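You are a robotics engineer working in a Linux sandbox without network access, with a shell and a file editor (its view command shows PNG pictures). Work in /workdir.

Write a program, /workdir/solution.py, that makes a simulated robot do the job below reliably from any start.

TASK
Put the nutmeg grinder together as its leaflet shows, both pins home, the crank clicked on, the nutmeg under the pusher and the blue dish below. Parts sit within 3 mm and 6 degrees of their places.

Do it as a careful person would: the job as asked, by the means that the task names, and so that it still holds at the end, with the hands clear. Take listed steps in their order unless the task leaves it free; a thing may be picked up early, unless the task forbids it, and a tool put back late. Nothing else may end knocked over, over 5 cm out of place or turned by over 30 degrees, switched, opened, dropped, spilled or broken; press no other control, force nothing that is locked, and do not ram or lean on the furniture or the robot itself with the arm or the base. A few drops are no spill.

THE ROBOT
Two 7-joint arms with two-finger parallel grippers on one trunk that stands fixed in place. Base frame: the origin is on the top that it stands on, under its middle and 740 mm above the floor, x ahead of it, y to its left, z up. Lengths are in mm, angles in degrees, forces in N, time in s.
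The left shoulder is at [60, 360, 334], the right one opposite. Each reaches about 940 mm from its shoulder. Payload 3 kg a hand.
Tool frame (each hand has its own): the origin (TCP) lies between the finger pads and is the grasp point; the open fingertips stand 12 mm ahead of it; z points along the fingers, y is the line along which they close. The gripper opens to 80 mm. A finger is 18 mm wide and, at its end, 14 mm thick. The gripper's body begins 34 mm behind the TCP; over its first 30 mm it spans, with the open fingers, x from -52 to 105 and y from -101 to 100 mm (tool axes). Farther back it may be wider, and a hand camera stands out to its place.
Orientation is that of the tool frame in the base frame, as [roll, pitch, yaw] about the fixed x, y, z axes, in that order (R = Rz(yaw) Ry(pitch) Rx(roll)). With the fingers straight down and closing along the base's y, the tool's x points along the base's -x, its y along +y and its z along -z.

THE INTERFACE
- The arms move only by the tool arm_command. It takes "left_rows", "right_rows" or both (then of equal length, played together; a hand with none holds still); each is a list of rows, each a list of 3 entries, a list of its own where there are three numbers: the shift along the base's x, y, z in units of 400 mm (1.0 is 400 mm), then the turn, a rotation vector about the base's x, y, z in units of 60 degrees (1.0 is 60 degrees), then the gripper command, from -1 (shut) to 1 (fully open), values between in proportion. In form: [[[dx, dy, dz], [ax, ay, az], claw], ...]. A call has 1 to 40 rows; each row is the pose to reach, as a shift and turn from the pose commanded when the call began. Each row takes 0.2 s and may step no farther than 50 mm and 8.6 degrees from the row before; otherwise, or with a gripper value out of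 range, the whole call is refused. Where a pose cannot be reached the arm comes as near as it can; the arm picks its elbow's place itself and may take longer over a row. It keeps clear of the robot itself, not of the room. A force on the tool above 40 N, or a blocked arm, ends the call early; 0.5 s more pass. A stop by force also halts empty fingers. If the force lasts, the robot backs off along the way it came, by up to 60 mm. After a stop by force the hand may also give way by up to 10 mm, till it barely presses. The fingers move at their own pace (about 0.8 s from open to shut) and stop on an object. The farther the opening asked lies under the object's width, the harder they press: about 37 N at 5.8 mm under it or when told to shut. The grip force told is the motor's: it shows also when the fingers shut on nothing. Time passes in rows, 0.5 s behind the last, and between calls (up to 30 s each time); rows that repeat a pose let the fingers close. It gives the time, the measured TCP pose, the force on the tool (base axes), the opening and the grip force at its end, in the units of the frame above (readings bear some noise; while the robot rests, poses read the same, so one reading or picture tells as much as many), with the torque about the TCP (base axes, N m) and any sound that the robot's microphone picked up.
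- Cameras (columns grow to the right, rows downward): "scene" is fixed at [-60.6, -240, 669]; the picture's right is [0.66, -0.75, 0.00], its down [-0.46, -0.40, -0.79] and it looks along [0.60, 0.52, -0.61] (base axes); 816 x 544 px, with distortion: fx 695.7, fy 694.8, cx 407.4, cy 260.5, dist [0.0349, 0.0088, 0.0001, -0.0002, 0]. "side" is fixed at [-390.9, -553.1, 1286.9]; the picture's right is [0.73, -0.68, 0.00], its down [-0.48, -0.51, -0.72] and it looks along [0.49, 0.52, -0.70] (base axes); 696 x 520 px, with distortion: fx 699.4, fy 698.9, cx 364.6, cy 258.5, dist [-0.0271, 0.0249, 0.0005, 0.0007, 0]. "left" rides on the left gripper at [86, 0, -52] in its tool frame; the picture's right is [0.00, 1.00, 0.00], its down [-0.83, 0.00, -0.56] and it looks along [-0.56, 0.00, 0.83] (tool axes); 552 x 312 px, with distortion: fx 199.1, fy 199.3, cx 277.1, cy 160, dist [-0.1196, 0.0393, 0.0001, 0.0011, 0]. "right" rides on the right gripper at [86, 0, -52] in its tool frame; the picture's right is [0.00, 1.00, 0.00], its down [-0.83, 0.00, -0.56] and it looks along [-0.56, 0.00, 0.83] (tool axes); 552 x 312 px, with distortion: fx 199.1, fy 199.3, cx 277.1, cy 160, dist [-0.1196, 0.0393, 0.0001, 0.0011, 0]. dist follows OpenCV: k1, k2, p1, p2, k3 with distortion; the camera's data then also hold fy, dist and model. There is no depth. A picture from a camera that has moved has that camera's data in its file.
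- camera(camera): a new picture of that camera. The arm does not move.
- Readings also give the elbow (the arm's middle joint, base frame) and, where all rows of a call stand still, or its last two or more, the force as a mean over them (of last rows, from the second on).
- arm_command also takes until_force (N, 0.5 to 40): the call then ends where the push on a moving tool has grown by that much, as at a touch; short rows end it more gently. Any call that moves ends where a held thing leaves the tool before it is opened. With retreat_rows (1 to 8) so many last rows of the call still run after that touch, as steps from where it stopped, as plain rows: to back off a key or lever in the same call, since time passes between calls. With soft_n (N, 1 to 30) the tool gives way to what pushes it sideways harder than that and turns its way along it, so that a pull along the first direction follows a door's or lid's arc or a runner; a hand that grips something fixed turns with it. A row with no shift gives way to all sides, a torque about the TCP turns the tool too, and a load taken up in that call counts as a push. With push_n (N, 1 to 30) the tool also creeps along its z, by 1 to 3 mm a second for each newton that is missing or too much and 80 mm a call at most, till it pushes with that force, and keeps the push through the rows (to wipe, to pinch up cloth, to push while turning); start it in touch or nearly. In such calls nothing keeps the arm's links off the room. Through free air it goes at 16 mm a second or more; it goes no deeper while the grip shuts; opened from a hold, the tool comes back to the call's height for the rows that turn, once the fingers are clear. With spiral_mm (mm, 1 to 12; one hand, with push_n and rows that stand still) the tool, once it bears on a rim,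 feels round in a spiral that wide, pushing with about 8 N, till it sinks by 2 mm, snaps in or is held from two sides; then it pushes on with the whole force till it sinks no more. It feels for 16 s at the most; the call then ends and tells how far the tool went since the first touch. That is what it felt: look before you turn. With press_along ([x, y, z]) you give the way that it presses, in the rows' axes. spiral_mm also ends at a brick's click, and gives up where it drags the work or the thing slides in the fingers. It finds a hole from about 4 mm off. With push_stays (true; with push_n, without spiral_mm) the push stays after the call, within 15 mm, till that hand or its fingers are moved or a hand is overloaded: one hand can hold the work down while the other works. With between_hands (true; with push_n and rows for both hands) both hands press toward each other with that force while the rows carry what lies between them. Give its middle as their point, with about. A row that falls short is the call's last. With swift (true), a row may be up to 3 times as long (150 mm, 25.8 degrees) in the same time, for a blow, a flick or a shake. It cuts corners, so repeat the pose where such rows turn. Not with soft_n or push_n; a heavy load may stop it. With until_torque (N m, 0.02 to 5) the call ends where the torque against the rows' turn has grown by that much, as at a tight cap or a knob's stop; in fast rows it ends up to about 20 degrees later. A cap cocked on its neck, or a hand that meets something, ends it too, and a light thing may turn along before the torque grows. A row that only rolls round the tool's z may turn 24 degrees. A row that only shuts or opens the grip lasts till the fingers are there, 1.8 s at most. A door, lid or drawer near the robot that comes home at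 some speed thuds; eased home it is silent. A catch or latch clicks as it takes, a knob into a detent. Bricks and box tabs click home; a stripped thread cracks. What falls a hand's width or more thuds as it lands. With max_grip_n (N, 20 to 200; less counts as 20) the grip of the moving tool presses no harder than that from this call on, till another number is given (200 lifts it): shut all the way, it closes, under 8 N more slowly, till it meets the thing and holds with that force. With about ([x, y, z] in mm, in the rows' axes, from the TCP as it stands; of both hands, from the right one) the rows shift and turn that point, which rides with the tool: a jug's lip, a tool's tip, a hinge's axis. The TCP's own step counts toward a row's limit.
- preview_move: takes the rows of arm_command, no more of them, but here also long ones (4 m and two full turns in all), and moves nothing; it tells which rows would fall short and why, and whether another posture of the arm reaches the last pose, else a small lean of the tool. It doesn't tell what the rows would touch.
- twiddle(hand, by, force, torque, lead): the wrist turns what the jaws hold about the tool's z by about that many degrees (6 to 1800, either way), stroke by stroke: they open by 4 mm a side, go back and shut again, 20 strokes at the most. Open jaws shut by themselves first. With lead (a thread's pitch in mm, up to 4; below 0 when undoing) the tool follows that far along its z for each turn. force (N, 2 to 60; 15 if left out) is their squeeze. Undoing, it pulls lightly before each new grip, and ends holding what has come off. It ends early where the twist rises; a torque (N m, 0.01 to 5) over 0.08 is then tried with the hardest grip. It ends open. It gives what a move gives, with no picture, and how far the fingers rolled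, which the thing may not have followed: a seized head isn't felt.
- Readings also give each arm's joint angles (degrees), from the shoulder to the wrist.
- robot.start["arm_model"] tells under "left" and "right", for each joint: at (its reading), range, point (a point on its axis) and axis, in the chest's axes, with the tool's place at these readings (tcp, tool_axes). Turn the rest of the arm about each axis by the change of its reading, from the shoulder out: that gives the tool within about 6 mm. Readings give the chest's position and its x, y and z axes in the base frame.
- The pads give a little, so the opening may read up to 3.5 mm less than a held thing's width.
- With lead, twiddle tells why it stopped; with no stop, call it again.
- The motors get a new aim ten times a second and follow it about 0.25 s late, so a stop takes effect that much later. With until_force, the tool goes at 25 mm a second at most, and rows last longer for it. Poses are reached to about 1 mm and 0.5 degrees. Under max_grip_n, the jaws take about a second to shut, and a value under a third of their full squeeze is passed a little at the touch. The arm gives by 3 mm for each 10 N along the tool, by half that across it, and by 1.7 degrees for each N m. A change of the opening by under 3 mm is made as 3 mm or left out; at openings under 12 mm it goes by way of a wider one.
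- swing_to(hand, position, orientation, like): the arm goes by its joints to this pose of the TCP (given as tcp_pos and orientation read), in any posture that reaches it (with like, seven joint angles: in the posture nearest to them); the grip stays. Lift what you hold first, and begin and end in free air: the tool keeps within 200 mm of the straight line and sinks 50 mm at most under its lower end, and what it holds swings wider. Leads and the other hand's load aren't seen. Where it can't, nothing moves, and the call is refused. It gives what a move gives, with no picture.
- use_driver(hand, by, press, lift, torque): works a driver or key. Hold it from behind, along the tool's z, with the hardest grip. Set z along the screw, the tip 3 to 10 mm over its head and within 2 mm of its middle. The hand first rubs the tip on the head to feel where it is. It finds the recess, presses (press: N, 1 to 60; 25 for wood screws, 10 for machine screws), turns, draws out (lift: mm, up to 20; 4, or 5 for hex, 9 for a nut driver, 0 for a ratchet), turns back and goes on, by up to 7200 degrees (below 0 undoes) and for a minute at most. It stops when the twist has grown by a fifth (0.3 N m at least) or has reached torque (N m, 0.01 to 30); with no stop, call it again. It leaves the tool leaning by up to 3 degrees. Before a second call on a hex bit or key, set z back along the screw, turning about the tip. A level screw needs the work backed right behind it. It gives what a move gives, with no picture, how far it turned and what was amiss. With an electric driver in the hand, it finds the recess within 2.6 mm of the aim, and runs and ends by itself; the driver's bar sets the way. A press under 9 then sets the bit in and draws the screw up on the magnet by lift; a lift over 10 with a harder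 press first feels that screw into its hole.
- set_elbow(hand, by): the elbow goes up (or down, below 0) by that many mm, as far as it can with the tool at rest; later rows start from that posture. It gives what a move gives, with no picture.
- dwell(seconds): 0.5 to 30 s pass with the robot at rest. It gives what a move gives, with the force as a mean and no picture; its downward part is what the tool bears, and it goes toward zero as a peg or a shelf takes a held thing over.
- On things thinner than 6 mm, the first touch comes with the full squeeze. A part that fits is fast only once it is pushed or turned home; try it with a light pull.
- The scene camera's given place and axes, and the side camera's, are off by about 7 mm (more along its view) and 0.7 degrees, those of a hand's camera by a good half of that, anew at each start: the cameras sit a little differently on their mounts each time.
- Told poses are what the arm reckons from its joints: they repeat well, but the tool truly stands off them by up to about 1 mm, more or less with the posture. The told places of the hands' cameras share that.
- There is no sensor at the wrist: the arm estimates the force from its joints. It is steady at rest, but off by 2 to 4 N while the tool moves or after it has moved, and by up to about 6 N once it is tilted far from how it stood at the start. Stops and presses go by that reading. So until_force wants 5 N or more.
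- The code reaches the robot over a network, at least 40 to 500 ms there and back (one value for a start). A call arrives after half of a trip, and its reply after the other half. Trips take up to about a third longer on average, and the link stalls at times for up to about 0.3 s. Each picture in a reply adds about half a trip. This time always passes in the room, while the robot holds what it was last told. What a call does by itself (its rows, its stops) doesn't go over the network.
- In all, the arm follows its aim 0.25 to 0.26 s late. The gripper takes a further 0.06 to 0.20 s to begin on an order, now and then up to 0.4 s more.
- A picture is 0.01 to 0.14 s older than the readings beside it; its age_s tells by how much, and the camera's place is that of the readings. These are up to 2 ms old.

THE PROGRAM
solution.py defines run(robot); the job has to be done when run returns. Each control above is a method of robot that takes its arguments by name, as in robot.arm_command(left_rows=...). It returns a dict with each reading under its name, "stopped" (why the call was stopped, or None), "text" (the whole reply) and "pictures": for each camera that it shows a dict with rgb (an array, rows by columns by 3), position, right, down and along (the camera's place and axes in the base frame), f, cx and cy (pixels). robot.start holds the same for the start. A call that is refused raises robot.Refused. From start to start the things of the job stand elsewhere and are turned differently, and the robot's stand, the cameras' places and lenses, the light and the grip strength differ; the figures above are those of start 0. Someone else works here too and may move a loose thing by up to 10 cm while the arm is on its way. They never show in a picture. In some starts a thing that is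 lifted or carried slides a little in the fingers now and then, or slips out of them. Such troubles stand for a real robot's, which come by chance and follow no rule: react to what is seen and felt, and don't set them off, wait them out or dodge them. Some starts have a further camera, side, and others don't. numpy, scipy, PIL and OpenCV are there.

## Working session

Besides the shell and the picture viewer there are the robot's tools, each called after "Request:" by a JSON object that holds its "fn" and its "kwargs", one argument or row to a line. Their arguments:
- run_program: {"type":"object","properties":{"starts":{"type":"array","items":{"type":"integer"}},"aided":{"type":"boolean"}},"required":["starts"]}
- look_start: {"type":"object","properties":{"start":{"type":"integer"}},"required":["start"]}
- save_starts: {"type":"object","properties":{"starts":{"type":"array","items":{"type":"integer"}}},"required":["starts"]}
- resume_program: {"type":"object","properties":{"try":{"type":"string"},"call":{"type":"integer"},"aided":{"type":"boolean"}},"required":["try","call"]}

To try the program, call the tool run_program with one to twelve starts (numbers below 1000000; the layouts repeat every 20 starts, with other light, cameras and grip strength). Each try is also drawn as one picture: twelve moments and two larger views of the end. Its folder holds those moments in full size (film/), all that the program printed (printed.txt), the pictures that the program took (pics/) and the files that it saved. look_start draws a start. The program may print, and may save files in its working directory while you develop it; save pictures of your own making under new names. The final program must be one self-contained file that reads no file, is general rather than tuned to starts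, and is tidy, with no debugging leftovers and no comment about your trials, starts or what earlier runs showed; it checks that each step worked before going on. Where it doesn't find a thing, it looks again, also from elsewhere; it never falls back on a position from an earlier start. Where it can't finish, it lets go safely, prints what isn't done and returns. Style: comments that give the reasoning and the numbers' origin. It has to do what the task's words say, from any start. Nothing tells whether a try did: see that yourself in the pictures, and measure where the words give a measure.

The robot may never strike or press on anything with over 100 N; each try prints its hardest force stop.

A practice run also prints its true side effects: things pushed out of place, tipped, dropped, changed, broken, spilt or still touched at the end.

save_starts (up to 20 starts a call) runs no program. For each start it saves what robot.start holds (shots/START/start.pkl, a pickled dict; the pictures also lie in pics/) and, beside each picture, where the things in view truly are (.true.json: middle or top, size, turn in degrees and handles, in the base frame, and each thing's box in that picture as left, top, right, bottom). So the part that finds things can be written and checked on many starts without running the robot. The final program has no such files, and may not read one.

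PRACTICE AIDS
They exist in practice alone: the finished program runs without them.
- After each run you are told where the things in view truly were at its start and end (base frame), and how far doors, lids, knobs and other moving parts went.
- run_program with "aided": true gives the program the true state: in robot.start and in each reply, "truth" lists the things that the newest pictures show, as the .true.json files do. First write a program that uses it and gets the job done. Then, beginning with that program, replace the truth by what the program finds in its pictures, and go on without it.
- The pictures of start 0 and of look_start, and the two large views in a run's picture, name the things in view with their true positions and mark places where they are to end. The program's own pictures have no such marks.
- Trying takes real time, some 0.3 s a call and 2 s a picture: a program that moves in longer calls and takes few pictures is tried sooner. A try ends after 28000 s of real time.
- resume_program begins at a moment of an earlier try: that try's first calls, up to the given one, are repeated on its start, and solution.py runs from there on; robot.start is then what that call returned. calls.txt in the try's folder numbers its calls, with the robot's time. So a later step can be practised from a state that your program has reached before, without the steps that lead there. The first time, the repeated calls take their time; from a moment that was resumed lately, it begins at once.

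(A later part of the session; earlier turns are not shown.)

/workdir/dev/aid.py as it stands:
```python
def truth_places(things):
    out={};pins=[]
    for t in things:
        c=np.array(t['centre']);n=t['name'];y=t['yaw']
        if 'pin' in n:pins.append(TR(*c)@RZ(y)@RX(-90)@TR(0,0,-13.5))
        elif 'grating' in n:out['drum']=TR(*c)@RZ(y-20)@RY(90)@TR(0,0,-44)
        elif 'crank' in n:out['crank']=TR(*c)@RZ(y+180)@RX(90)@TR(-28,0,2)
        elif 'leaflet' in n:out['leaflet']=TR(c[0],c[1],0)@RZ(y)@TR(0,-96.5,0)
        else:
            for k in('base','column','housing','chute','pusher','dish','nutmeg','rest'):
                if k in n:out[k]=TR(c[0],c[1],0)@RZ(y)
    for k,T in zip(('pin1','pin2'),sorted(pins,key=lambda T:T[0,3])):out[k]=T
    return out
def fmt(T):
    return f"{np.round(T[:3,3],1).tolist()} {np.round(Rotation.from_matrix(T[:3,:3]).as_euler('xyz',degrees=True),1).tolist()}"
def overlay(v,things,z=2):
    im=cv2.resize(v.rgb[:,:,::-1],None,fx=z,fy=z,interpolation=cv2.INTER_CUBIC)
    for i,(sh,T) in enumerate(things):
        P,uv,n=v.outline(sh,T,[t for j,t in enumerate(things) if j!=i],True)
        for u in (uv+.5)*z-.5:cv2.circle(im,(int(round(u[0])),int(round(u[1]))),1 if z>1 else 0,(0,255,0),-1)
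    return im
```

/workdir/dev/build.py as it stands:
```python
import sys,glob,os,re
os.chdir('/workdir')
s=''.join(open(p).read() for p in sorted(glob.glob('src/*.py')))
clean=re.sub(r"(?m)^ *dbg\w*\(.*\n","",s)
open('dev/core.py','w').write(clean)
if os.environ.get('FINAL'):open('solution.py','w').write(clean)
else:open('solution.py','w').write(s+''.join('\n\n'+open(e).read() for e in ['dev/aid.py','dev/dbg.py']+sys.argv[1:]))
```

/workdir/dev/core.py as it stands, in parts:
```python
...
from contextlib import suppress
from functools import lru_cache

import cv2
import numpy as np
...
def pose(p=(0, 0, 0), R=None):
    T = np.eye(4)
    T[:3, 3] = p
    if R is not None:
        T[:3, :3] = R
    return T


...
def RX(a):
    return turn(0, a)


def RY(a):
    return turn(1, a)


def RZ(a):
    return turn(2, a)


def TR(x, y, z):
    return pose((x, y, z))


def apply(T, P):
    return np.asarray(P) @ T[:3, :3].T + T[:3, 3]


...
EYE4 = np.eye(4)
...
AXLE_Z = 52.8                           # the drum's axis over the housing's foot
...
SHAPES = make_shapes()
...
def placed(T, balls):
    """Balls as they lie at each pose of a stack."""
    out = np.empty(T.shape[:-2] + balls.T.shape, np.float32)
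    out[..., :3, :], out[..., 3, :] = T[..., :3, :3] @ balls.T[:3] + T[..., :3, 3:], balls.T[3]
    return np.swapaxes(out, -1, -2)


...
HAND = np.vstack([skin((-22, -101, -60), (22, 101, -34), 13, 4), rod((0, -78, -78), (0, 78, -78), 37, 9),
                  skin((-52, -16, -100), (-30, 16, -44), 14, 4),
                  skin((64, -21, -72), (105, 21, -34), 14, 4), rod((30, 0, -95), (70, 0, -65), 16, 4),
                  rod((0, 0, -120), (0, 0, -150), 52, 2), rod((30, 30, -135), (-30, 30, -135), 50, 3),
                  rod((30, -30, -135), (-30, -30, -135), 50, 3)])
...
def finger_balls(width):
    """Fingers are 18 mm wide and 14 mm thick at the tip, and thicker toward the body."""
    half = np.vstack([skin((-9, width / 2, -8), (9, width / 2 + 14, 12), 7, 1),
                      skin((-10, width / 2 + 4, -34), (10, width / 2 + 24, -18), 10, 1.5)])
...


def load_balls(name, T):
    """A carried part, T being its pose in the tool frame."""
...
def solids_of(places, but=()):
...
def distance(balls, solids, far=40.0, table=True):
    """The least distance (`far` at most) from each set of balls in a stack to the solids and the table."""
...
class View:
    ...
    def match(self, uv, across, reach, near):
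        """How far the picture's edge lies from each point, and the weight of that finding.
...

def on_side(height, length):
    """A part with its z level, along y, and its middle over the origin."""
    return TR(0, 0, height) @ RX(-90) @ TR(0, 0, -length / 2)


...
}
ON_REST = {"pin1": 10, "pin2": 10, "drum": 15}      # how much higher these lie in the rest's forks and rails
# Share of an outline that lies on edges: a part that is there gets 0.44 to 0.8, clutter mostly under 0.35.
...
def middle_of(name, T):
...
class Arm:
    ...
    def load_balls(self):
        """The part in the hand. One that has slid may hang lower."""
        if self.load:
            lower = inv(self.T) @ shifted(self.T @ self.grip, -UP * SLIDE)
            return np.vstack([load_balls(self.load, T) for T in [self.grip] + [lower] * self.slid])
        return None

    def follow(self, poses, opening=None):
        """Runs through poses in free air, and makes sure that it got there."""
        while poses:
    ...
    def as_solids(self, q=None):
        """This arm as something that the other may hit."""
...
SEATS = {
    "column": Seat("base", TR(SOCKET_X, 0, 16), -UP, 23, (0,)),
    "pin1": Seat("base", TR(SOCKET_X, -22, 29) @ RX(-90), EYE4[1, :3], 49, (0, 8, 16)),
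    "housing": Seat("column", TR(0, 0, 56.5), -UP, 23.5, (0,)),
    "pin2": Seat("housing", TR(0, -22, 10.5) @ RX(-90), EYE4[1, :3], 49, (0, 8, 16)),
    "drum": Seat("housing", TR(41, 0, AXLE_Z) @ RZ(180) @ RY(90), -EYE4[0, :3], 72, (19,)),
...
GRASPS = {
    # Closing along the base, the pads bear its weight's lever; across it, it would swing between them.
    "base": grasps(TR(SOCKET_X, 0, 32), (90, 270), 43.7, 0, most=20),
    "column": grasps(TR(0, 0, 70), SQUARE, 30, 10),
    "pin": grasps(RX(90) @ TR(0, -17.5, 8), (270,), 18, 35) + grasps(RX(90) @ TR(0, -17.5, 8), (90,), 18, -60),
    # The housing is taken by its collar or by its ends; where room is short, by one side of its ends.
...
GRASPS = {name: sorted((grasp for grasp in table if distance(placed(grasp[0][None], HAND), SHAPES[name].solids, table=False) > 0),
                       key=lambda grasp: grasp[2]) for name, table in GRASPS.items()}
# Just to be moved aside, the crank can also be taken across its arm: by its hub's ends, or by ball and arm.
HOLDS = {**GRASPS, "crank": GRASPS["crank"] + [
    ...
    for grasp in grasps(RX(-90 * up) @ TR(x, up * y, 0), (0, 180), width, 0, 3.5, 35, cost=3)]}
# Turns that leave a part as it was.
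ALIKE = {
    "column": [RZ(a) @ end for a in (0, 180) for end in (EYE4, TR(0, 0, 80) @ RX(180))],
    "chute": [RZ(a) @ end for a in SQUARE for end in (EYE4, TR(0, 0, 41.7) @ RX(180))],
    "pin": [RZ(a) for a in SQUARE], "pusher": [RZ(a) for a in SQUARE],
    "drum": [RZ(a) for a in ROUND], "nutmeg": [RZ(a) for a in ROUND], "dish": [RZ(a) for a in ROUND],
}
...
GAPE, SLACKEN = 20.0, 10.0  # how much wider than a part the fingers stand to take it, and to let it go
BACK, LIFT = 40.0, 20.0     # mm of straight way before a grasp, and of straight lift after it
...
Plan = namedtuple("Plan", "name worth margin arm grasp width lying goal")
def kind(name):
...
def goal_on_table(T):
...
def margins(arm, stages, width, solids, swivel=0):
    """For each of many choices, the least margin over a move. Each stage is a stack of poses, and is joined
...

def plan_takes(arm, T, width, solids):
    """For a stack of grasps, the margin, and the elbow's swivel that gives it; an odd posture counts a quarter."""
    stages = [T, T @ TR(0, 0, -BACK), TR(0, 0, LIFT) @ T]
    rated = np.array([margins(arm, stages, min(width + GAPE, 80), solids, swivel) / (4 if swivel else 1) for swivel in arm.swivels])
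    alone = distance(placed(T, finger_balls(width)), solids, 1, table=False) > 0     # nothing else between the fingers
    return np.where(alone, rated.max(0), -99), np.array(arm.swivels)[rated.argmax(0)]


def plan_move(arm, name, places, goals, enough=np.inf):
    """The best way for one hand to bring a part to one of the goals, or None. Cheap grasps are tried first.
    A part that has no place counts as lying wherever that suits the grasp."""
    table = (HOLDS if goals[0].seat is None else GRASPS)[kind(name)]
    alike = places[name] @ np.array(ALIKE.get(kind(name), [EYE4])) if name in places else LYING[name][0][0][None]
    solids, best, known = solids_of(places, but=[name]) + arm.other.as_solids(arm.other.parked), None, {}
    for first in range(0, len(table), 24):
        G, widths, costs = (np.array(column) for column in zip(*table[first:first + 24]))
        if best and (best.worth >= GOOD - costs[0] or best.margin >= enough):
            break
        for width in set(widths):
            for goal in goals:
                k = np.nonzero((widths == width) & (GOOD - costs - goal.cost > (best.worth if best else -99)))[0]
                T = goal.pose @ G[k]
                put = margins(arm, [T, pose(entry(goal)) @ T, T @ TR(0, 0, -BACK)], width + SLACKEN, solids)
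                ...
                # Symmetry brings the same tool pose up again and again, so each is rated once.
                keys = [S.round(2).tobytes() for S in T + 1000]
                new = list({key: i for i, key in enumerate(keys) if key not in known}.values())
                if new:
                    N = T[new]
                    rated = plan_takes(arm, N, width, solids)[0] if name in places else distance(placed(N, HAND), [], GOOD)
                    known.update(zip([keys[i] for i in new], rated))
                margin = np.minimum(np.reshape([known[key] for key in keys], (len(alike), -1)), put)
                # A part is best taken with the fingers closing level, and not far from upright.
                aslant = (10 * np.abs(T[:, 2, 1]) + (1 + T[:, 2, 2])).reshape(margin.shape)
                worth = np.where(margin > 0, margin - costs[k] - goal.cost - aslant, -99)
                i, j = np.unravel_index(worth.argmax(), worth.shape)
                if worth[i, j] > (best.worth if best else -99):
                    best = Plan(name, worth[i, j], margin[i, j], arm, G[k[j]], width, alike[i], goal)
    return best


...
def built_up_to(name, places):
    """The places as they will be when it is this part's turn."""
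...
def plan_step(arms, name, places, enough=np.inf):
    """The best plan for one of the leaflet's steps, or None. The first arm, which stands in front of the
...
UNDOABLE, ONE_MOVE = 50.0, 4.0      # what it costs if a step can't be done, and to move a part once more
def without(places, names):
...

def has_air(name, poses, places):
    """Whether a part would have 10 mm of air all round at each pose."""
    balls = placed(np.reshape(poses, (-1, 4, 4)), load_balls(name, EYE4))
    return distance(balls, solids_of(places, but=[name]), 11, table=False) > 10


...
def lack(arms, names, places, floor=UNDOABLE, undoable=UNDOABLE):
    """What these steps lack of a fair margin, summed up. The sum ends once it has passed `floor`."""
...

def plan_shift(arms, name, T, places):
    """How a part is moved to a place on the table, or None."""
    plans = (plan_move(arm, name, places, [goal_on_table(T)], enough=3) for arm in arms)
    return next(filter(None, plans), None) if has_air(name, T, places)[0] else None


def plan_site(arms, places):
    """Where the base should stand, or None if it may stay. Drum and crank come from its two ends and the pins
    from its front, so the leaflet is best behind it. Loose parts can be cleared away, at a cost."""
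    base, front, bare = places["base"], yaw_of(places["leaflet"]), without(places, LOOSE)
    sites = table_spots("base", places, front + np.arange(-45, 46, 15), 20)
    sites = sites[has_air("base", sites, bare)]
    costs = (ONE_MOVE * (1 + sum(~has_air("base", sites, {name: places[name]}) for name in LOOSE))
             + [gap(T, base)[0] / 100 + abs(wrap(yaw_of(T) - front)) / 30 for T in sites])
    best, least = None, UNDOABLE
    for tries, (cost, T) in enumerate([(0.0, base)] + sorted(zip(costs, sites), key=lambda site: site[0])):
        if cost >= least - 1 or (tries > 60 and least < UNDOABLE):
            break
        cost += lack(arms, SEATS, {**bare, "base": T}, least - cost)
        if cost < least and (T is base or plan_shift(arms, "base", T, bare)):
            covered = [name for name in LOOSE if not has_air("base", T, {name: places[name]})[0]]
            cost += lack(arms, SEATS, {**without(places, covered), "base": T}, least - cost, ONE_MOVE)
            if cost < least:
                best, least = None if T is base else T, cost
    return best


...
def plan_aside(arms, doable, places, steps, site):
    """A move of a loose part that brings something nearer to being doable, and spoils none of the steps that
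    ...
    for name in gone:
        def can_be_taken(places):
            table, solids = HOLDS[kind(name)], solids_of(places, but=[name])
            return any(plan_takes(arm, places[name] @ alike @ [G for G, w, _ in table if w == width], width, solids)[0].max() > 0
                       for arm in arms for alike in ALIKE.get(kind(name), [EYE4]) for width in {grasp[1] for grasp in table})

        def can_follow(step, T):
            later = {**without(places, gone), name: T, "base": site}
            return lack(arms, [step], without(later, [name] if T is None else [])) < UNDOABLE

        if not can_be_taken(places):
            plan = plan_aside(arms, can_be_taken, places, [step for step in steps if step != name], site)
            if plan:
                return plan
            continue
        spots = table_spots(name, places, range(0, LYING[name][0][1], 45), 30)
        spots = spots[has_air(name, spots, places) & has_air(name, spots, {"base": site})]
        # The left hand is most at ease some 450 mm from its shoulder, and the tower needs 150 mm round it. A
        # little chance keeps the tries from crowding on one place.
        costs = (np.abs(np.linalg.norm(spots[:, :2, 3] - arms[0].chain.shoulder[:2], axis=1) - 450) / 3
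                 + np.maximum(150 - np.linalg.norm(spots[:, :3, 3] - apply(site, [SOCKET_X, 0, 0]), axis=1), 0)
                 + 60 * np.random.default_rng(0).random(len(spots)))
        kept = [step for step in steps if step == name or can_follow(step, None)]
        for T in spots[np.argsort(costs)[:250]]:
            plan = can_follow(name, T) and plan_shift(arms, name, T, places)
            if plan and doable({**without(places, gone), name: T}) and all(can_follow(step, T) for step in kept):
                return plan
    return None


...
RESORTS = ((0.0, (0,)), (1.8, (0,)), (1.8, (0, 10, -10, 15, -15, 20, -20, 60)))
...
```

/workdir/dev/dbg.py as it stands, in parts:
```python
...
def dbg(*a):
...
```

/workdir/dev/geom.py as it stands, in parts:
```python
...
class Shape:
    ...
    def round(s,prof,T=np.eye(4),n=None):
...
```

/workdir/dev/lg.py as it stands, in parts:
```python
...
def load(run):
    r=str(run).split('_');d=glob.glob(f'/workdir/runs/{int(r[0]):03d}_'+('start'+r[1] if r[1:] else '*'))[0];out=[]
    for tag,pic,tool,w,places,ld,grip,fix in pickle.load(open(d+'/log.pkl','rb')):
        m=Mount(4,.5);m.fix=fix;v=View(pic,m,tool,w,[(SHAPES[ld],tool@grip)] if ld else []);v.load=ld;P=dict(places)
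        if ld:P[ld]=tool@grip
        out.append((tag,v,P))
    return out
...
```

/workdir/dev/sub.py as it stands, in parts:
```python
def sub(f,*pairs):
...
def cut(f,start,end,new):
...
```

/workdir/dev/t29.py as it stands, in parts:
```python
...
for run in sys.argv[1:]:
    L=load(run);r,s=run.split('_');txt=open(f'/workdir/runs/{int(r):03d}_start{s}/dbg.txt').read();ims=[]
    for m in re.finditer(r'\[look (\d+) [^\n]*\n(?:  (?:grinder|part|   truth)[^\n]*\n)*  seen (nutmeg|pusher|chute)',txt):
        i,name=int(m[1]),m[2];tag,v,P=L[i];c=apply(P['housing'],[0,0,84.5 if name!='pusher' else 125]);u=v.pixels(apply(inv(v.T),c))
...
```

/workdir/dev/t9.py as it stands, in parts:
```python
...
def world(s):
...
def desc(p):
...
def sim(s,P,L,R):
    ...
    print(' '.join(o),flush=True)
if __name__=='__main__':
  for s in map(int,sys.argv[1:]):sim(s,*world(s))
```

```bash
cd /workdir/dev; cat > e1.py <<'E'
from sub import *
cut('f_find.py','def on_side(height','ON_REST =','''def laid(name, *turns):
    """Poses in which a part rests with its middle over the origin, for pairs of a turn and its period."""
    corners = [apply(R, SHAPES[name].tri.reshape(-1, 3)) for R, _ in turns]
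    return [(pose((P.min(0) + P.max(0) * [1, 1, 0]) / [-2, -2, -1]) @ R, period) for P, (R, period) in zip(corners, turns)]


# How each part can rest on the table, the way it is laid out first, and the degrees after which it looks
# the same again. The odd angles are those at which a second edge comes down on the table.
LYING = {
    "base": [(EYE4, 360)], "leaflet": [(EYE4, 360)],
    "dish": laid("dish", (EYE4, 1), (RX(180), 1), (RX(72.5), 360)),
    "chute": laid("chute", (EYE4, 90), (RX(90), 180)),
    "crank": laid("crank", (RX(-90) @ RZ(180), 360), (RX(-90), 360), (RY(199.6), 360)),
    "housing": [(EYE4, 360)] + laid("housing", *((R, 360) for R in (RY(90), RY(-90), RX(83), RX(-83), RX(180)))),
    **{name: laid(name, (RX(-90), 360), (EYE4, 90)) for name in ("pin1", "pin2")},
    "drum": laid("drum", (RX(-90) @ RZ(90), 360), (EYE4, 1)),
    "column": laid("column", (EYE4, 90), (RX(90), 180), (RY(90), 180)),
    "pusher": laid("pusher", (EYE4, 90), (RX(90), 360)),
    "nutmeg": [(EYE4, 1)],
}
''')
cut('h_plan.py','# Just to be moved aside','# Turns that leave','''

def pinches(point, width, axis):
    """Tool poses all round a point of a part, closing along its x, y or z (0, 1, 2). Near the table, the point
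    has to lie toward the fingertips."""
    return [(TR(*point) @ (RZ(90), EYE4, RX(90))[axis] @ RY(angle) @ RZ(flip) @ TR(0, 0, -ahead), width, 3 + ahead / 8)
            for angle in range(0, 360, 10) for flip in (0, 180) for ahead in (0, 4, 8)]


# Just to be moved or stood up, a part can be taken wherever it has two faces in parallel.
PINCHES = {
    "base": [], "nutmeg": [],
    "column": [((0, 0, z), 30, axis) for z in (70, 50) for axis in (0, 1)],
    "pin": [((0, 0, -11), 18, 0), ((0, 0, 30), 6, 0)],
    "housing": [((0, 0, z), width, axis) for z, width in ((86, 45.2), (10, 44)) for axis in (0, 1)]
    + [((-2, 0, z), 54, 0) for z in (79, 28)] + [((x, 0, AXLE_Z), 56.4, 1) for x in (14, -18)],
    "drum": [((0, 0, z), 45.4, 0) for z in (17, 36, 56)],
    "crank": [((0, 0, 11), 22, 2), ((55.5, 0, -11.6), 32.4, 2), ((0, 0, 11), 28, 1), ((0, 0, 16), 28, 0)]
    + [((55.5, 0, -14), 27.6, axis) for axis in (0, 1)],
    "chute": [((0, 0, z), 36, 0) for z in (32, 21)],
    "pusher": [((0, 0, z), 27.5, 0) for z in (30, 14)] + [((0, 0, 50), 23, 0)],
    "dish": [((0, 0, z), 56, 0) for z in (23.4, 18)],
}


def all_holds(name):
    """The grasps, and the pinches in which only the pads come near the part: poses, widths and costs."""
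    solids = SHAPES[name].solids
    table = [hold for pinch in PINCHES[name] for hold in pinches(*pinch)
             if distance(placed(hold[0][None], np.vstack([HAND, finger_balls(hold[1] + 5)])), solids, table=False) > 0]
    return tuple(np.array(column) for column in zip(*GRASPS[name] + table))


HOLDS = {name: all_holds(name) for name in GRASPS}
''')
sub('h_plan.py',
('''def plan_takes(arm, T, width, solids):
    """For a stack of grasps, the margin, and the elbow's swivel that gives it; an odd posture counts a quarter."""
    stages = [T, T @ TR(0, 0, -BACK), TR(0, 0, LIFT) @ T]
    rated = np.array([margins(arm, stages, min(width + GAPE, 80), solids, swivel) / (4 if swivel else 1) for swivel in arm.swivels])
    alone = distance(placed(T, finger_balls(width)), solids, 1, table=False) > 0     # nothing else between the fingers
    return np.where(alone, rated.max(0), -99), np.array(arm.swivels)[rated.argmax(0)]
''','''def plan_takes(arm, T, width, solids):
    """For a stack of grasps, the margin, and the elbow's swivel that gives it; an odd posture counts a quarter."""
    stages = [T, T @ TR(0, 0, -BACK), TR(0, 0, LIFT) @ T]
    rated = np.array([margins(arm, stages, min(width + GAPE, 80), solids, swivel) / (4 if swivel else 1) for swivel in arm.swivels])
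    alone = distance(placed(T, finger_balls(width)), solids, 1, table=False) > 0     # nothing else between the fingers
    return np.where(alone, rated.max(0), -99), np.array(arm.swivels)[rated.argmax(0)]


def alike_poses(name, T):
    return T @ np.array(ALIKE.get(kind(name), [EYE4]))


def is_laid_out(name, T):
    """Whether a part rests flat, with the same side up as at first. The crank may lie on either side."""
    ups = np.array([lying[2, :3] for lying, _ in LYING[name][:1 + (name == "crank")]])
    return (alike_poses(name, T)[:, 2, :3] @ ups.T).max() > np.cos(np.radians(3.5))


def aslant(T):
    """What grasps cost: a part is best taken with the fingers closing level, and not far from upright."""
    return 10 * np.abs(T[..., 2, 1]) + (1 + T[..., 2, 2])
'''),
('''    table = (HOLDS if goals[0].seat is None else GRASPS)[kind(name)]
    alike = places[name] @ np.array(ALIKE.get(kind(name), [EYE4])) if name in places else LYING[name][0][0][None]
''','''    if name in places and not is_laid_out(name, places[name]):
        return None
    table, alike = GRASPS[kind(name)], alike_poses(name, places[name]) if name in places else LYING[name][0][0][None]
'''),
('''                # A part is best taken with the fingers closing level, and not far from upright.
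                aslant = (10 * np.abs(T[:, 2, 1]) + (1 + T[:, 2, 2])).reshape(margin.shape)
                worth = np.where(margin > 0, margin - costs[k] - goal.cost - aslant, -99)
''','''                worth = np.where(margin > 0, margin - costs[k] - goal.cost - aslant(T).reshape(margin.shape), -99)
'''),
('''def has_air(name, poses, places):
    """Whether a part would have 10 mm of air all round at each pose."""
    balls = placed(np.reshape(poses, (-1, 4, 4)), load_balls(name, EYE4))
    return distance(balls, solids_of(places, but=[name]), 11, table=False) > 10
''','''def air_round(name, poses, places, far):
    return distance(placed(np.reshape(poses, (-1, 4, 4)), load_balls(name, EYE4)), solids_of(places, but=[name]), far, False)


def has_air(name, poses, places):
    return air_round(name, poses, places, 11) > 10
'''),
)
cut('h_plan.py','def plan_shift(','def plan_site(','''def rate_holds(arm, name, T, places, among=True, taking=True):
    """For each hold on a part at T, the margin with which a hand takes it or lets it go, and the alike pose that
    gives this margin."""
    G, widths, _ = HOLDS[kind(name)]
    solids, alike = solids_of(places, but=[name]) + arm.other.as_solids(arm.other.parked), alike_poses(name, T)
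    tool = alike[:, None] @ G
    usable = among & (np.abs(tool[..., 2, 1]) < 0.4) & (tool[..., 2, 2] < -0.2) & (tool[..., 2, 3] > 12)
    margin = np.full(usable.shape, -99.0)
    for width in set(widths[usable.any(0)]):
        k = usable & (widths == width)
        # Symmetry brings the same tool pose up again and again, so each is rated once.
        _, first, again = np.unique((tool[k].reshape(-1, 16) + 1000).round(2), True, True, axis=0)
        S = tool[k][first]
        rated = (plan_takes(arm, S, width, solids)[0] if taking else
                 margins(arm, [S, TR(0, 0, 17) @ S, S @ TR(0, 0, -BACK)], width + SLACKEN, solids))
        margin[k] = rated[again.ravel()]
    best = (margin - aslant(tool) * (margin > 0) / 99).argmax(0)
    return margin[best, np.arange(len(G))], alike[best]


def plan_shifts(arms, name, spots, places):
    """Yields how a part is moved, for each of the spots on the table that it can be moved to."""
    G, widths, costs = HOLDS[kind(name)]
    takes = [(arm, *rate_holds(arm, name, places[name], places)) for arm in arms]
    for T in spots:
        for arm, take, lying in takes if has_air(name, T, places)[0] else ():
            put, there = rate_holds(arm, name, T, places, take > 0, False)
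            margin = np.minimum(take, put)
            worth = np.where(margin > 0, margin - costs - aslant(lying @ G) - aslant(there @ G), -99)
            k = worth.argmax()
            if margin[k] > 0:
                yield Plan(name, worth[k], margin[k], arm, G[k], widths[k], lying[k], goal_on_table(there[k]))
                break


def plan_shift(arms, name, T, places):
    return next(plan_shifts(arms, name, [T], places), None)


# Let go in these poses, a dish that lay upside down and a crank that lay on its hub fall over to the better.
TIPPING = {"dish": laid("dish", (RX(100), 360)), "crank": laid("crank", (RX(-110), 360), (RX(110), 360))}


def plan_stopover(arms, name, spots, goals, places):
    """No one hold brings the part to any of the goals. So it is first laid down, turned or tipped, on a roomy one
    of the spots, where it can be taken with a hold that does; if need be, twice."""
    roomy = spots[np.argsort(-air_round(name, spots, without(places, ["rest"]), 90), kind="stable")[[0, 4, 8]]]
    poses = np.array([pose(T[:3, 3] * [1, 1, 0]) @ RZ(yaw) @ lying for T in roomy
                      for lying, period in LYING[name] + TIPPING.get(name, []) for yaw in range(0, period, 30)])
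    poses = poses[has_air(name, poses, places)]
    rated = np.array([rate_holds(arms[0], name, T, places)[0] for T in poses])
    onward = np.max([rate_holds(arms[0], name, T, places, taking=False)[0] for T in goals], 0)
    for _ in range(2):
        worth = np.minimum(rated, onward).max(1)
        plan = next(plan_shifts(arms, name, poses[np.argsort(-worth)[:(worth > 0).sum()]], places), None)
        if plan:
            return plan
        onward = np.minimum(rated, worth[:, None]).max(0)
    return None


''')
cut('h_plan.py','''        def can_be_taken(places):
''','''        if not can_be_taken(places):''','''        def can_be_taken(places):
            return any(rate_holds(arm, name, places[name], places)[0].max() > 0 for arm in arms)

        def can_follow(step, T):
            later = {**without(places, gone), name: T, "base": site}
            return lack(arms, [step], without(later, [name] if T is None else [])) < UNDOABLE

        def will_do(T):
            return (can_follow(name, T) and doable({**without(places, gone), name: T})
                    and all(can_follow(step, T) for step in kept))

''')
cut('h_plan.py','''        for T in spots[np.argsort(costs)[:250]]:''','''    return None


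# The hand camera''','''        spots = spots[np.argsort(costs)[:250]]
        plan = next((plan for plan in plan_shifts(arms, name, spots, places) if will_do(plan.goal.pose)), None)
        goals = [] if plan else list(islice(filter(will_do, spots), 8))
        plan = plan_stopover(arms, name, spots, goals, places) if goals else plan
        if plan:
            return plan
''')
sub('a_geom.py',('from functools import lru_cache\n','from functools import lru_cache\nfrom itertools import islice\n'))
E
python3 e1.py; cd ..; python3 dev/build.py; cat > dev/t50.py <<'E'
# offline: random fallen poses, can the planner bring the step about?
from t9 import *
import random
SITES=pickle.load(open('sites.pkl','rb')) if __import__('os').path.exists('sites.pkl') else {}
def fallen(name,P,rng):
    seat=P[SEATS[name].taker]@SEATS[name].pose
    for _ in range(500):
        t=rng.random();p=middle_of(name,P[name])*(1-t)+seat[:3,3]*t+rng.normal(size=3)*35
        f=rng.integers(len(LYING[name]));T=TR(p[0],p[1],0)@RZ(rng.random()*360)@LYING[name][f][0]
        for lift in(0,10.5,16.5):
            S=TR(0,0,lift)@T;b=placed(S[None],load_balls(name,EYE4));b[...,3]=0
            if distance(b,solids_of(P,but=[name]),table=False)[0]>-0.7:
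                if lift==0 or distance(np.r_[p[:2],lift-4,0][None,None],solids_of(P,but=[name]),table=False)[0]<0:return S,f,lift
                break
def solve(name,P,A):
    o=[];steps=list(SEATS)[list(SEATS).index(name):];pl=lambda P:plan_step(A,name,P)
    for k,r in enumerate(RESORTS):
        for a in A:a.daring,a.swivels=r
        for _ in range(6):
            if pl(P):return True,o
            p=plan_aside(A,pl,P,steps,P['base'])
            if not p:break
            o.append(f'{p.name[:4]}:{desc(p)}'+'!'*k+('' if is_laid_out(p.name,p.goal.pose) else '~'));P[p.name]=p.goal.pose
    return False,o
def case(name,seed):
    rng=np.random.default_rng(seed+1000*list(SEATS).index(name));s=int(rng.choice(list(SITES)));_,L,R=world(s);P=built_up_to(name,SITES[s])
    T,f,lift=fallen(name,P,rng);P[name]=T;L.job.places=P;return s,P,(L,R),f,lift
if __name__=='__main__':
  if sys.argv[1]=='sites':
    for s in map(int,sys.argv[2:]):
        P,L,R=world(s);sim(s,P,L,R);pickle.dump(P,open(f'site_{s}.pkl','wb'))
  else:
    for name in sys.argv[3:]:
      for seed in range(int(sys.argv[1]),int(sys.argv[2])):
        s,P,A,f,lift=case(name,seed);t=time.time();m=middle_of(name,P[name]);b=apply(inv(P['base']),m).round();air=air_round(name,P[name],without(P,['rest']),99)[0]
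        ok,o=solve(name,P,A);print('ok  ' if ok else 'FAIL',name,seed,'s',s,'face',f,'lift',lift,m[:2].round(),'base',b[:2],'air',round(air),o,round(time.time()-t),'s',flush=True)
E
cd dev; export OMP_NUM_THREADS=1 OPENBLAS_NUM_THREADS=1; python3 -c "
import time;t=time.time()
from core import *
print(time.time()-t,{k:len(v[0]) for k,v in HOLDS.items()})"; (timeout 560 python3 t50.py sites 0 1 2 3 4 5 6 7 8 9 > o1.txt 2>&1 &  timeout 560 python3 t50.py sites 10 11 12 13 14 15 16 17 18 19 > o2.txt 2>&1; wait); cat o1.txt o2.txt | cut -c1-330
```

```text
1.808743953704834 {'base': 18, 'column': 636, 'pin': 373, 'housing': 823, 'drum': 258, 'crank': 825, 'chute': 506, 'nutmeg': 156, 'pusher': 770, 'dish': 584}
0 43s base [438. 352.] 0 [base: column 8/t30 [545. 408.] 3s] -> [418. 332.] -15 8/t15 colu 8/t10 pin1 6/t50 hous 8/t40 pin2 6/t55/s8 drum 8/t35 cran R8/t21 chut 8/t10 nutm R1/t15 push 3/t10 dish 1/t30
1 35s base [433. 438.] -90 [base: housing 8/t55 [250. 386.] 7s] -> [413. 438.] -2 2/t10 colu 3/t45 pin1 1/t55/s16 hous 2/t45 pin2 6/t55/s8 drum 8/t35 cran R6/t60 chut 8/t10 nutm 4/t10 push 7/t5 dish 1/t30
2 10s base [365. 346.] 139 -> [385. 326.] 0 6/t20 colu 8/t60 pin1 6/t50 hous 7/t55 pin2 6/t55/s8 drum 8/t35 cran R2/t12 chut 8/t15 nutm R8/t0 push 5/t10 dish 1/t30
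3 15s base [380. 453.] 88 -> [420. 493.] 4 8/t20 colu 7/t40 pin1 6/t50 hous 2/t45 pin2 6/t55/s8 drum 8/t35 cran R6/t60 chut 8/t5 nutm 8/t0 push 8/t0 dish 1/t30
4 1s base [396. 313.] -4 colu 8/t40 pin1 6/t50 hous R8/t25 pin2 6/t55/s8 drum 8/t35 cran R3/t23 chut 8/t15 nutm R8/t0 push 5/t5 dish 1/t30
5 2s base [465. 355.] 2 colu R1/t25 pin1 4/t40 hous 8/t30 pin2 6/t55/s8 drum 8/t35 cran R8/t21 chut 8/t45 nutm R7/t5 push 8/t0 dish 1/t30
6 68s base [380. 332.] 173 -> [420. 312.] 13 8/t15 colu 8/t55 pin1 5/t45 hous R8/t35 pin2 6/t55/s8 drum 8/t35 cran R7/t27 chut 0/t20 nutm R8/t0 push 7/t5 dish 1/t30
7 1s base [425. 376.] -10 [pin1: chute 8/t10 [555. 414.] 2s] colu 8/t40 pin1 6/t50 hous 8/t55 pin2 6/t55/s8 drum 8/t35 cran R8/t20 chut 8/t10 nutm R5/t5 push 7/t5 dish 1/t30
8 50s base [445. 473.] -7 [column: housing 8/t60 [551. 350.] 2s] [crank: crank 2/t30 [396. 342.] 4s] colu 8/t60 pin1 4/t40 hous 8/t10 pin2 6/t55/s8 drum 8/t35 cran R4/t60 chut 8/t5 nutm 4/t10 push 7/t5 dish 1/t30
9 1s base [433. 300.] -170 -> [433. 300.] 5 5/t10 colu 8/t30 pin1 4/t40 hous 5/t50 pin2 4/t55 drum 8/t35 cran R8/t6 chut 8/t5 nutm 8/t0 push 8/t0 dish 1/t30
10 2s base [446. 387.] -10 [housing: housing 8/t50 [644. 270.] 2s] colu 8/t30 pin1 6/t50 hous 8/t10 pin2 6/t55/s8 drum 4/t15 cran R7/t43 chut 8/t5 nutm 8/t0 push 8/t0 dish 1/t30
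11 2s base [369. 245.] -25 colu 8/t40 pin1 4/t40 hous 4/t45 pin2 6/t55/s8 drum 8/t35 cran R8/t20 chut 8/t15 nutm R8/t0 push 5/t10 dish 1/t30
12 2s base [445. 381.] -1 colu 8/t10 pin1 2/t35 hous 4/t40 pin2 2/t55 drum 8/t35 cran R8/t21 chut 8/t5 nutm 8/t0 push 8/t0 dish 1/t30
13 73s base [368. 352.] -175 -> [388. 352.] 2 6/t20 [housing: None NONE None 0s] colu 8/t50 pin1 6/t50 hous 0/t35! pin2 6/t55/s8 drum 8/t35 cran R6/t60 chut 8/t15 nutm R8/t0 push 5/t10 dish 1/t30
14 32s base [474. 355.] -151 -> [454. 355.] -1 8/t15 colu 8/t45 pin1 3/t40 hous 8/t45 pin2 6/t55/s8 drum 8/t35 cran R8/t23 chut 8/t5 nutm 1/t15 push 8/t0 dish 1/t30
15 9s base [445. 350.] 2 -> [405. 350.] 0 8/t20 colu 5/t30 pin1 3/t40 hous R8/t25 pin2 6/t55/s8 drum 4/t15 cran R6/t21 chut 8/t50 nutm R4/t10 push 6/t5 dish 1/t30
16 2s base [393. 338.] 158 [base: housing 3/t40 [504. 414.] 2s] -> [393. 338.] 0 6/t20 colu 8/t20 pin1 6/t50 hous 8/t15 pin2 6/t55/s8 drum 8/t35 cran R5/t40 chut 8/t15 nutm R8/t0 push 5/t10 dish 1/t30
17 2s base [435. 277.] -177 -> [435. 277.] 1 8/t15 colu R8/t10 pin1 5/t45 hous R8/t10 pin2 4/t55 drum 8/t35 cran R8/t12 chut 8/t5 nutm 8/t0 push 8/t0 dish 1/t30
18 45s base [346. 347.] 81 -> [346. 347.] 15 R8/t5 [housing: None NONE None 0s] [housing: None NONE None 0s] [housing: housing 1/t0 [491. 250.] 5s] colu 8/t45 pin1 6/t50 hous 8/t30 pin2 6/t55/s8 drum 8/t35 cran R6/t60 chut 8/t25 nutm 2/t15 push 8/t20 dish 1/t30
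19 36s base [466. 372.] 171 -> [466. 412.] 0 8/t15 [housing: housing 6/t50 [611. 240.] 2s] colu 8/t45 pin1 4/t40 hous 8/t10 pin2 6/t55/s8 drum 8/t35 cran R8/t40 chut 8/t5 nutm 8/t0 push 8/t0 dish 1/t30
```

```bash
cd /workdir/dev; export OMP_NUM_THREADS=1 OPENBLAS_NUM_THREADS=1; python3 -c "
import pickle
pickle.dump({s:pickle.load(open(f'site_{s}.pkl','rb')) for s in range(20)},open('sites.pkl','wb'))"; rm site_*.pkl; (timeout 570 python3 t50.py 0 6 column pin1 housing drum > o1.txt 2>&1 &  timeout 570 python3 t50.py 0 6 crank chute nutmeg pusher dish > o2.txt 2>&1; wait); cat o1.txt o2.txt | cut -c1-200
```

```text
ok   column 0 s 17 face 0 lift 0 [315. 266.] base [-121.   -9.] air 24 [] 0 s
ok   column 1 s 9 face 2 lift 0 [313. 241.] base [-125.  -48.] air 9 ['colu:6/t30~', 'colu:7/t50'] 9 s
ok   column 2 s 16 face 0 lift 0 [232.  89.] base [-161. -249.] air 32 [] 0 s
ok   column 3 s 16 face 0 lift 0 [336. 249.] base [-57. -89.] air 17 [] 0 s
ok   column 4 s 14 face 2 lift 0 [251. 354.] base [-203.   -4.] air 21 ['colu:4/t50'] 2 s
ok   column 5 s 13 face 0 lift 0 [243. 343.] base [-145.   -4.] air 27 [] 0 s
FAIL pin1 0 s 4 face 1 lift 16.5 [446. 311.] base [50.  2.] air 0 [] 110 s
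ok   pin1 1 s 18 face 1 lift 0 [368. 203.] base [ -16. -145.] air 52 ['pin1:8/t10~', 'pin1:5/t20', 'drum:8/t10', 'hous:8/t10', 'push:8/t5'] 47 s
ok   pin1 2 s 12 face 0 lift 10.5 [465. 268.] base [  22. -113.] air 0 ['pin1:1/t10'] 4 s
ok   pin1 3 s 5 face 0 lift 10.5 [355. 193.] base [-115. -158.] air 38 [] 0 s
ok   pin1 4 s 14 face 0 lift 10.5 [375. 204.] base [ -76. -152.] air 15 ['pin1:1/t10'] 3 s
ok   pin1 5 s 8 face 1 lift 0 [414. 393.] base [-21. -83.] air 20 ['pin1:0/t20', 'pin1:0/t10'] 17 s
ok   housing 0 s 4 face 0 lift 0 [205. 277.] base [-188.  -49.] air 53 [] 0 s
ok   housing 1 s 0 face 5 lift 0 [205. 205.] base [-173. -178.] air 5 ['hous:1/t30~', 'hous:8/t0~', 'hous:4/t60'] 31 s
FAIL housing 2 s 16 face 5 lift 16.5 [469. 384.] base [76. 46.] air -1 [] 80 s
ok   housing 3 s 15 face 0 lift 0 [238. 327.] base [-167.  -23.] air 15 [] 0 s
ok   housing 4 s 14 face 3 lift 0 [325. 312.] base [-128.  -46.] air 21 ['hous:8/t40'] 2 s
ok   housing 5 s 6 face 0 lift 0 [207. 358.] base [-197.   92.] air 90 [] 0 s
ok   drum 0 s 17 face 1 lift 16.5 [479. 287.] base [44.  9.] air 0 ['drum:2/t40!!'] 26 s
ok   drum 1 s 19 face 0 lift 0 [454. 319.] base [-12. -93.] air 0 ['drum:2/t30'] 2 s
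ok   drum 2 s 2 face 1 lift 16.5 [455. 375.] base [70. 49.] air 0 ['drum:8/t40'] 2 s
ok   drum 3 s 2 face 0 lift 16.5 [444. 301.] base [ 59. -25.] air -1 ['drum:8/t20'] 2 s
ok   drum 4 s 15 face 1 lift 16.5 [413. 307.] base [  8. -43.] air 0 ['drum:5/t40'] 2 s
ok   drum 5 s 17 face 1 lift 10.5 [464. 172.] base [  27. -105.] air 22 ['drum:1/t20'] 2 s
ok   crank 0 s 8 face 0 lift 0 [344. 375.] base [ -89. -109.] air 28 ['cran:R6/t6'] 7 s
ok   crank 1 s 2 face 0 lift 0 [271. 307.] base [-114.  -19.] air 5 ['cran:R7/t10'] 5 s
ok   crank 2 s 14 face 1 lift 0 [337. 296.] base [-116.  -61.] air 19 [] 21 s
ok   crank 3 s 5 face 1 lift 0 [261. 232.] base [-208. -116.] air 43 [] 0 s
ok   crank 4 s 0 face 0 lift 0 [293. 265.] base [-103.  -98.] air 8 [] 0 s
ok   crank 5 s 16 face 0 lift 0 [286. 216.] base [-107. -122.] air 24 [] 0 s
ok   chute 0 s 15 face 0 lift 0 [314. 281.] base [-91. -69.] air 3 [] 0 s
ok   chute 1 s 19 face 0 lift 0 [592. 467.] base [126.  55.] air 16 [] 0 s
FAIL chute 2 s 11 face 1 lift 0 [501. 338.] base [ 80. 139.] air 1 [] 1 s
FAIL chute 3 s 6 face 1 lift 0 [367. 452.] base [-20. 149.] air 1 [] 1 s
ok   chute 4 s 18 face 0 lift 0 [465. 417.] base [133.  37.] air 37 [] 0 s
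ok   chute 5 s 3 face 1 lift 0 [627. 337.] base [ 195. -170.] air 50 ['chut:1/t65!'] 5 s
FAIL nutmeg 0 s 15 face 0 lift 16.5 [416. 337.] base [ 11. -13.] air 0 [] 2 s
ok   nutmeg 1 s 18 face 0 lift 0 [442. 376.] base [100.   3.] air 9 ['push:8/t15'] 1 s
ok   nutmeg 2 s 3 face 0 lift 0 [461. 385.] base [  34. -110.] air 9 [] 0 s
ok   nutmeg 3 s 4 face 0 lift 0 [259. 170.] base [-127. -152.] air 99 [] 0 s
ok   nutmeg 4 s 2 face 0 lift 0 [250. 248.] base [-135.  -78.] air 49 [] 0 s
ok   nutmeg 5 s 3 face 0 lift 16.5 [473. 456.] base [ 51. -41.] air 0 [] 0 s
ok   pusher 0 s 2 face 0 lift 16.5 [408. 336.] base [23. 10.] air 0 [] 0 s
FAIL pusher 1 s 5 face 1 lift 16.5 [464. 378.] base [ 0. 23.] air -1 [] 1 s
FAIL pusher 2 s 0 face 0 lift 16.5 [385. 392.] base [-47.  49.] air 0 [] 7 s
ok   pusher 3 s 3 face 1 lift 0 [593. 506.] base [174.   1.] air 52 ['push:8/t0~', 'push:8/t70'] 4 s
ok   pusher 4 s 7 face 0 lift 16.5 [479. 344.] base [ 58. -22.] air 0 [] 0 s
FAIL pusher 5 s 7 face 1 lift 0 [454. 291.] base [ 43. -79.] air 10 [] 1 s
ok   dish 0 s 13 face 0 lift 0 [593. 333.] base [204. -26.] air 95 [] 0 s
ok   dish 1 s 4 face 0 lift 0 [563. 325.] base [166.  24.] air 57 [] 0 s
ok   dish 2 s 10 face 2 lift 0 [660. 410.] base [207.  60.] air 28 ['dish:8/t50'] 1 s
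ok   dish 3 s 19 face 2 lift 0 [636. 425.] base [170.  13.] air 61 ['dish:1/t23~', 'dish:8/t25'] 7 s
ok   dish 4 s 15 face 2 lift 0 [646. 384.] base [241.  34.] air 69 ['dish:8/t2~', 'dish:8/t20'] 6 s
ok   dish 5 s 12 face 0 lift 0 [566. 353.] base [121. -26.] air 7 [] 0 s
```

```bash
cd /workdir/dev; export OMP_NUM_THREADS=1 OPENBLAS_NUM_THREADS=1; cat > cl.py <<'E'
# close-up events of aided runs: (run, name, point, look indices, truths)
from lg import *
import re,ast
def events(pattern):
    out=[]
    for d in sorted(glob.glob(f'/workdir/runs/{pattern}')):
        if not glob.glob(d+'/log.pkl'):continue
        run=re.sub(r'.*/0*(\d+)_start(\d+)',r'\1_\2',d);looks=[];name=None;ev=None
        for l in open(d+'/dbg.txt'):
            m=re.match(r'  \[look (\d+)',l)
            if m:looks.append(int(m[1]))
            if l.startswith('locate'):name=l.split()[1];survey=looks[-6:]
            m=re.match(r'  close \[(.*?)\] (\d+)',l)
            if m and int(m[2]):ev=dict(run=run,name=name,point=np.array(m[1].split(),float),looks=looks[-int(m[2]):],survey=survey,true=[]);out.append(ev)
            m=re.match(r'  TRUE \w+ (\[.*?\]) yaw (\S+) tilt (\S+)',l)
            if m and ev:ev['true'].append((np.array(ast.literal_eval(m[1])),float(m[2]),float(m[3])))
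    return out
if __name__=='__main__':
    for i,e in enumerate(events(sys.argv[1])):
        t=min(e['true'],key=lambda t:np.linalg.norm(t[0]-e['point'])) if e['true'] else None
        print(i,e['run'],e['name'],e['point'],e['looks'],t)
E
python3 cl.py '056_*' | cut -c1-150
```

```text
0 56_23 column [249. 444.  40.] [6, 7, 8] (array([250., 443.,  40.]), 125.0, 0.0)
1 56_23 housing [172. 523.  53.] [9, 10, 11] (array([174., 522.,  47.]), -99.0, 0.0)
2 56_23 column [301. 410.  15.] [30, 31, 32] (array([300., 409.,  15.]), 10.0, 90.0)
3 56_26 column [199. 279.  40.] [6, 7, 8] (array([199., 280.,  40.]), -41.0, 0.0)
4 56_26 pin1 [481. 169.  21.] [50, 51, 52] (array([482., 159.,  19.]), -3.0, 90.0)
5 56_30 pin1 [388. 336.  10.] [32, 33, 34] (array([377., 336.,  14.]), 6.0, 98.0)
6 56_30 pin2 [333. 261.   9.] [76, 77, 78] (array([337., 270.,   9.]), -117.0, 90.0)
7 56_30 drum [525. 317.  24.] [103, 104, 105] (array([524., 333.,  36.]), 28.0, 75.0)
8 56_30 drum [525. 317.  24.] [116, 117, 118] (array([524., 333.,  36.]), 28.0, 75.0)
9 56_30 crank [303. 223.  15.] [134, 135, 136] (array([305., 218.,  14.]), -81.0, 90.0)
10 56_31 pin1 [467.  78.  22.] [28, 29, 30] (array([468.,  67.,  19.]), 0.0, 90.0)
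11 56_32 nutmeg [577. 168.  11.] [83, 84, 85] (array([  580., -1368.,  -729.]), -114.0, 128.0)
12 56_32 nutmeg [421. 240.  10.] [86, 87, 88] (array([  580., -1368.,  -729.]), -114.0, 128.0)
13 56_32 pusher [582. 362.  47.] [103, 104, 105] (array([582., 362.,  30.]), 8.0, 0.0)
14 56_32 pusher [413. 380.  47.] [123, 124, 125] (array([412., 381., 177.]), -2.0, 1.0)
15 56_32 pusher [185. 113.  12.] [126, 127, 128] (array([412., 381., 177.]), -2.0, 1.0)
16 56_32 pusher [371. 274.  14.] [129, 130, 131] (array([412., 381., 177.]), -2.0, 1.0)
17 56_32 pusher [413. 380.  47.] [142, 143, 144] (array([412., 381., 177.]), -2.0, 1.0)
18 56_32 pusher [414. 379.  47.] [178, 179, 180] (array([412., 381., 177.]), -2.0, 1.0)
19 56_32 pusher [184. 113.  12.] [181, 182, 183] (array([412., 381., 177.]), -2.0, 1.0)
20 56_32 pusher [728. 314.  14.] [184, 185, 186] (array([412., 381., 177.]), -2.0, 1.0)
21 56_32 pusher [414. 379.  47.] [197, 198, 199] (array([412., 381., 177.]), -2.0, 1.0)
22 56_32 pusher [186. 113.  12.] [200, 201, 202] (array([412., 381., 177.]), -2.0, 1.0)
23 56_32 pusher [414. 379.  47.] [213, 214, 215] (array([412., 381., 177.]), -2.0, 1.0)
24 56_32 pusher [187. 114.  13.] [216, 217, 218] (array([412., 381., 177.]), -2.0, 1.0)
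25 56_32 pusher [413. 379.  47.] [236, 237, 238] (array([412., 381., 177.]), -2.0, 1.0)
26 56_32 pusher [173. 114.  13.] [239, 240, 241] (array([412., 381., 177.]), -2.0, 1.0)
27 56_32 pusher [372. 275.  14.] [242, 243, 244] (array([412., 381., 177.]), -2.0, 1.0)
28 56_32 pusher [413. 379.  47.] [255, 256, 257] (array([412., 381., 177.]), -2.0, 1.0)
29 56_32 pusher [413. 379.  47.] [268, 269, 270] (array([412., 381., 177.]), -2.0, 1.0)
30 56_32 pusher [408. 377.  47.] [288, 289, 290] (array([412., 381., 177.]), -2.0, 1.0)
31 56_32 pusher [185. 113.  12.] [291, 292, 293] (array([412., 381., 177.]), -2.0, 1.0)
32 56_32 pusher [727. 333.  14.] [294, 295, 296] (array([412., 381., 177.]), -2.0, 1.0)
33 56_32 pusher [408. 377.  47.] [307, 308, 309] (array([412., 381., 177.]), -2.0, 1.0)
34 56_32 pusher [408. 377.  47.] [320, 321, 322] (array([412., 381., 177.]), -2.0, 1.0)
35 56_32 pusher [408. 377.  47.] [333, 334, 335] (array([412., 381., 177.]), -2.0, 1.0)
36 56_32 pusher [264.  15.  15.] [336, 337, 338] (array([412., 381., 177.]), -2.0, 1.0)
37 56_32 pusher [533. 116.  12.] [339, 340, 341] (array([412., 381., 177.]), -2.0, 1.0)
38 56_32 pusher [408. 377.  47.] [352, 353, 354] (array([412., 381., 177.]), -2.0, 1.0)
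39 56_32 pusher [172. 113.  13.] [355, 356, 357] (array([412., 381., 177.]), -2.0, 1.0)
40 56_32 pusher [408. 377.  47.] [368, 369, 370] (array([412., 381., 177.]), -2.0, 1.0)
41 56_32 pusher [170. 114.  13.] [371, 372, 373] (array([412., 381., 177.]), -2.0, 1.0)
42 56_33 column [292. 243.  13.] [24, 25, 26] (array([292., 243.,  15.]), -23.0, 90.0)
43 56_33 crank [177. 121.  13.] [27, 28, 29] (array([181., 121.,  14.]), 0.0, 90.0)
44 56_33 nutmeg [306. 211.  10.] [30, 31, 32] (array([306., 210.,  11.]), 36.0, 62.0)
45 56_34 column [274. 371.  40.] [6, 7, 8] (array([274., 372.,  40.]), 135.0, 0.0)
46 56_34 column [380. 325.  15.] [27, 28, 29] (array([381., 326.,  15.]), -2.0, 90.0)
47 56_35 base [492. 383.  13.] [18, 19, 20] (array([498., 384.,  20.]), 3.0, 0.0)
48 56_35 column [340. 396.  14.] [34, 35, 36] (array([340., 396.,  15.]), -162.0, 90.0)
49 56_36 pin1 [362. 146.  22.] [36, 37, 38] (array([362., 136.,  19.]), 1.0, 90.0)
50 56_37 pin1 [483. 126.  21.] [32, 33, 34] (array([482., 116.,  19.]), 0.0, 90.0)
51 56_39 column [412. 391.  40.] [28, 29, 30] (array([412., 393.,  56.]), 180.0, 0.0)
52 56_39 column [266. 114.  40.] [31, 32, 33] (array([412., 393.,  56.]), 180.0, 0.0)
53 56_39 column [181.  88.  15.] [34, 35, 36] (array([412., 393.,  56.]), 180.0, 0.0)
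54 56_39 drum [501. 400.  39.] [76, 77, 78] (array([490., 401.,  37.]), 100.0, 100.0)
55 56_39 drum [558. 440.  24.] [93, 94, 95] (array([555., 453.,  23.]), 20.0, 93.0)
56 56_40 column [476. 378.  56.] [39, 40, 41] (array([476., 377.,  56.]), -102.0, 0.0)
57 56_40 crank [290. 193.  14.] [70, 71, 72] (array([288., 187.,  14.]), -129.0, 90.0)
58 56_40 housing [202. 260.  28.] [73, 74, 75] (array([205., 252.,  27.]), -68.0, 90.0)
59 56_40 nutmeg [305. 443.  11.] [76, 77, 78] (array([305., 443.,  11.]), -125.0, 60.0)
```

```bash
cd /workdir/dev; export OMP_NUM_THREADS=1 OPENBLAS_NUM_THREADS=1; python3 lg.py 56_30 32,33,34,103,104,105 1.3 raw; cp ../pics/a.png ../pics/b.png;  python3 lg.py 56_39 76,77,78,93,94,95 1.3 raw
```

```text
(no output)
```

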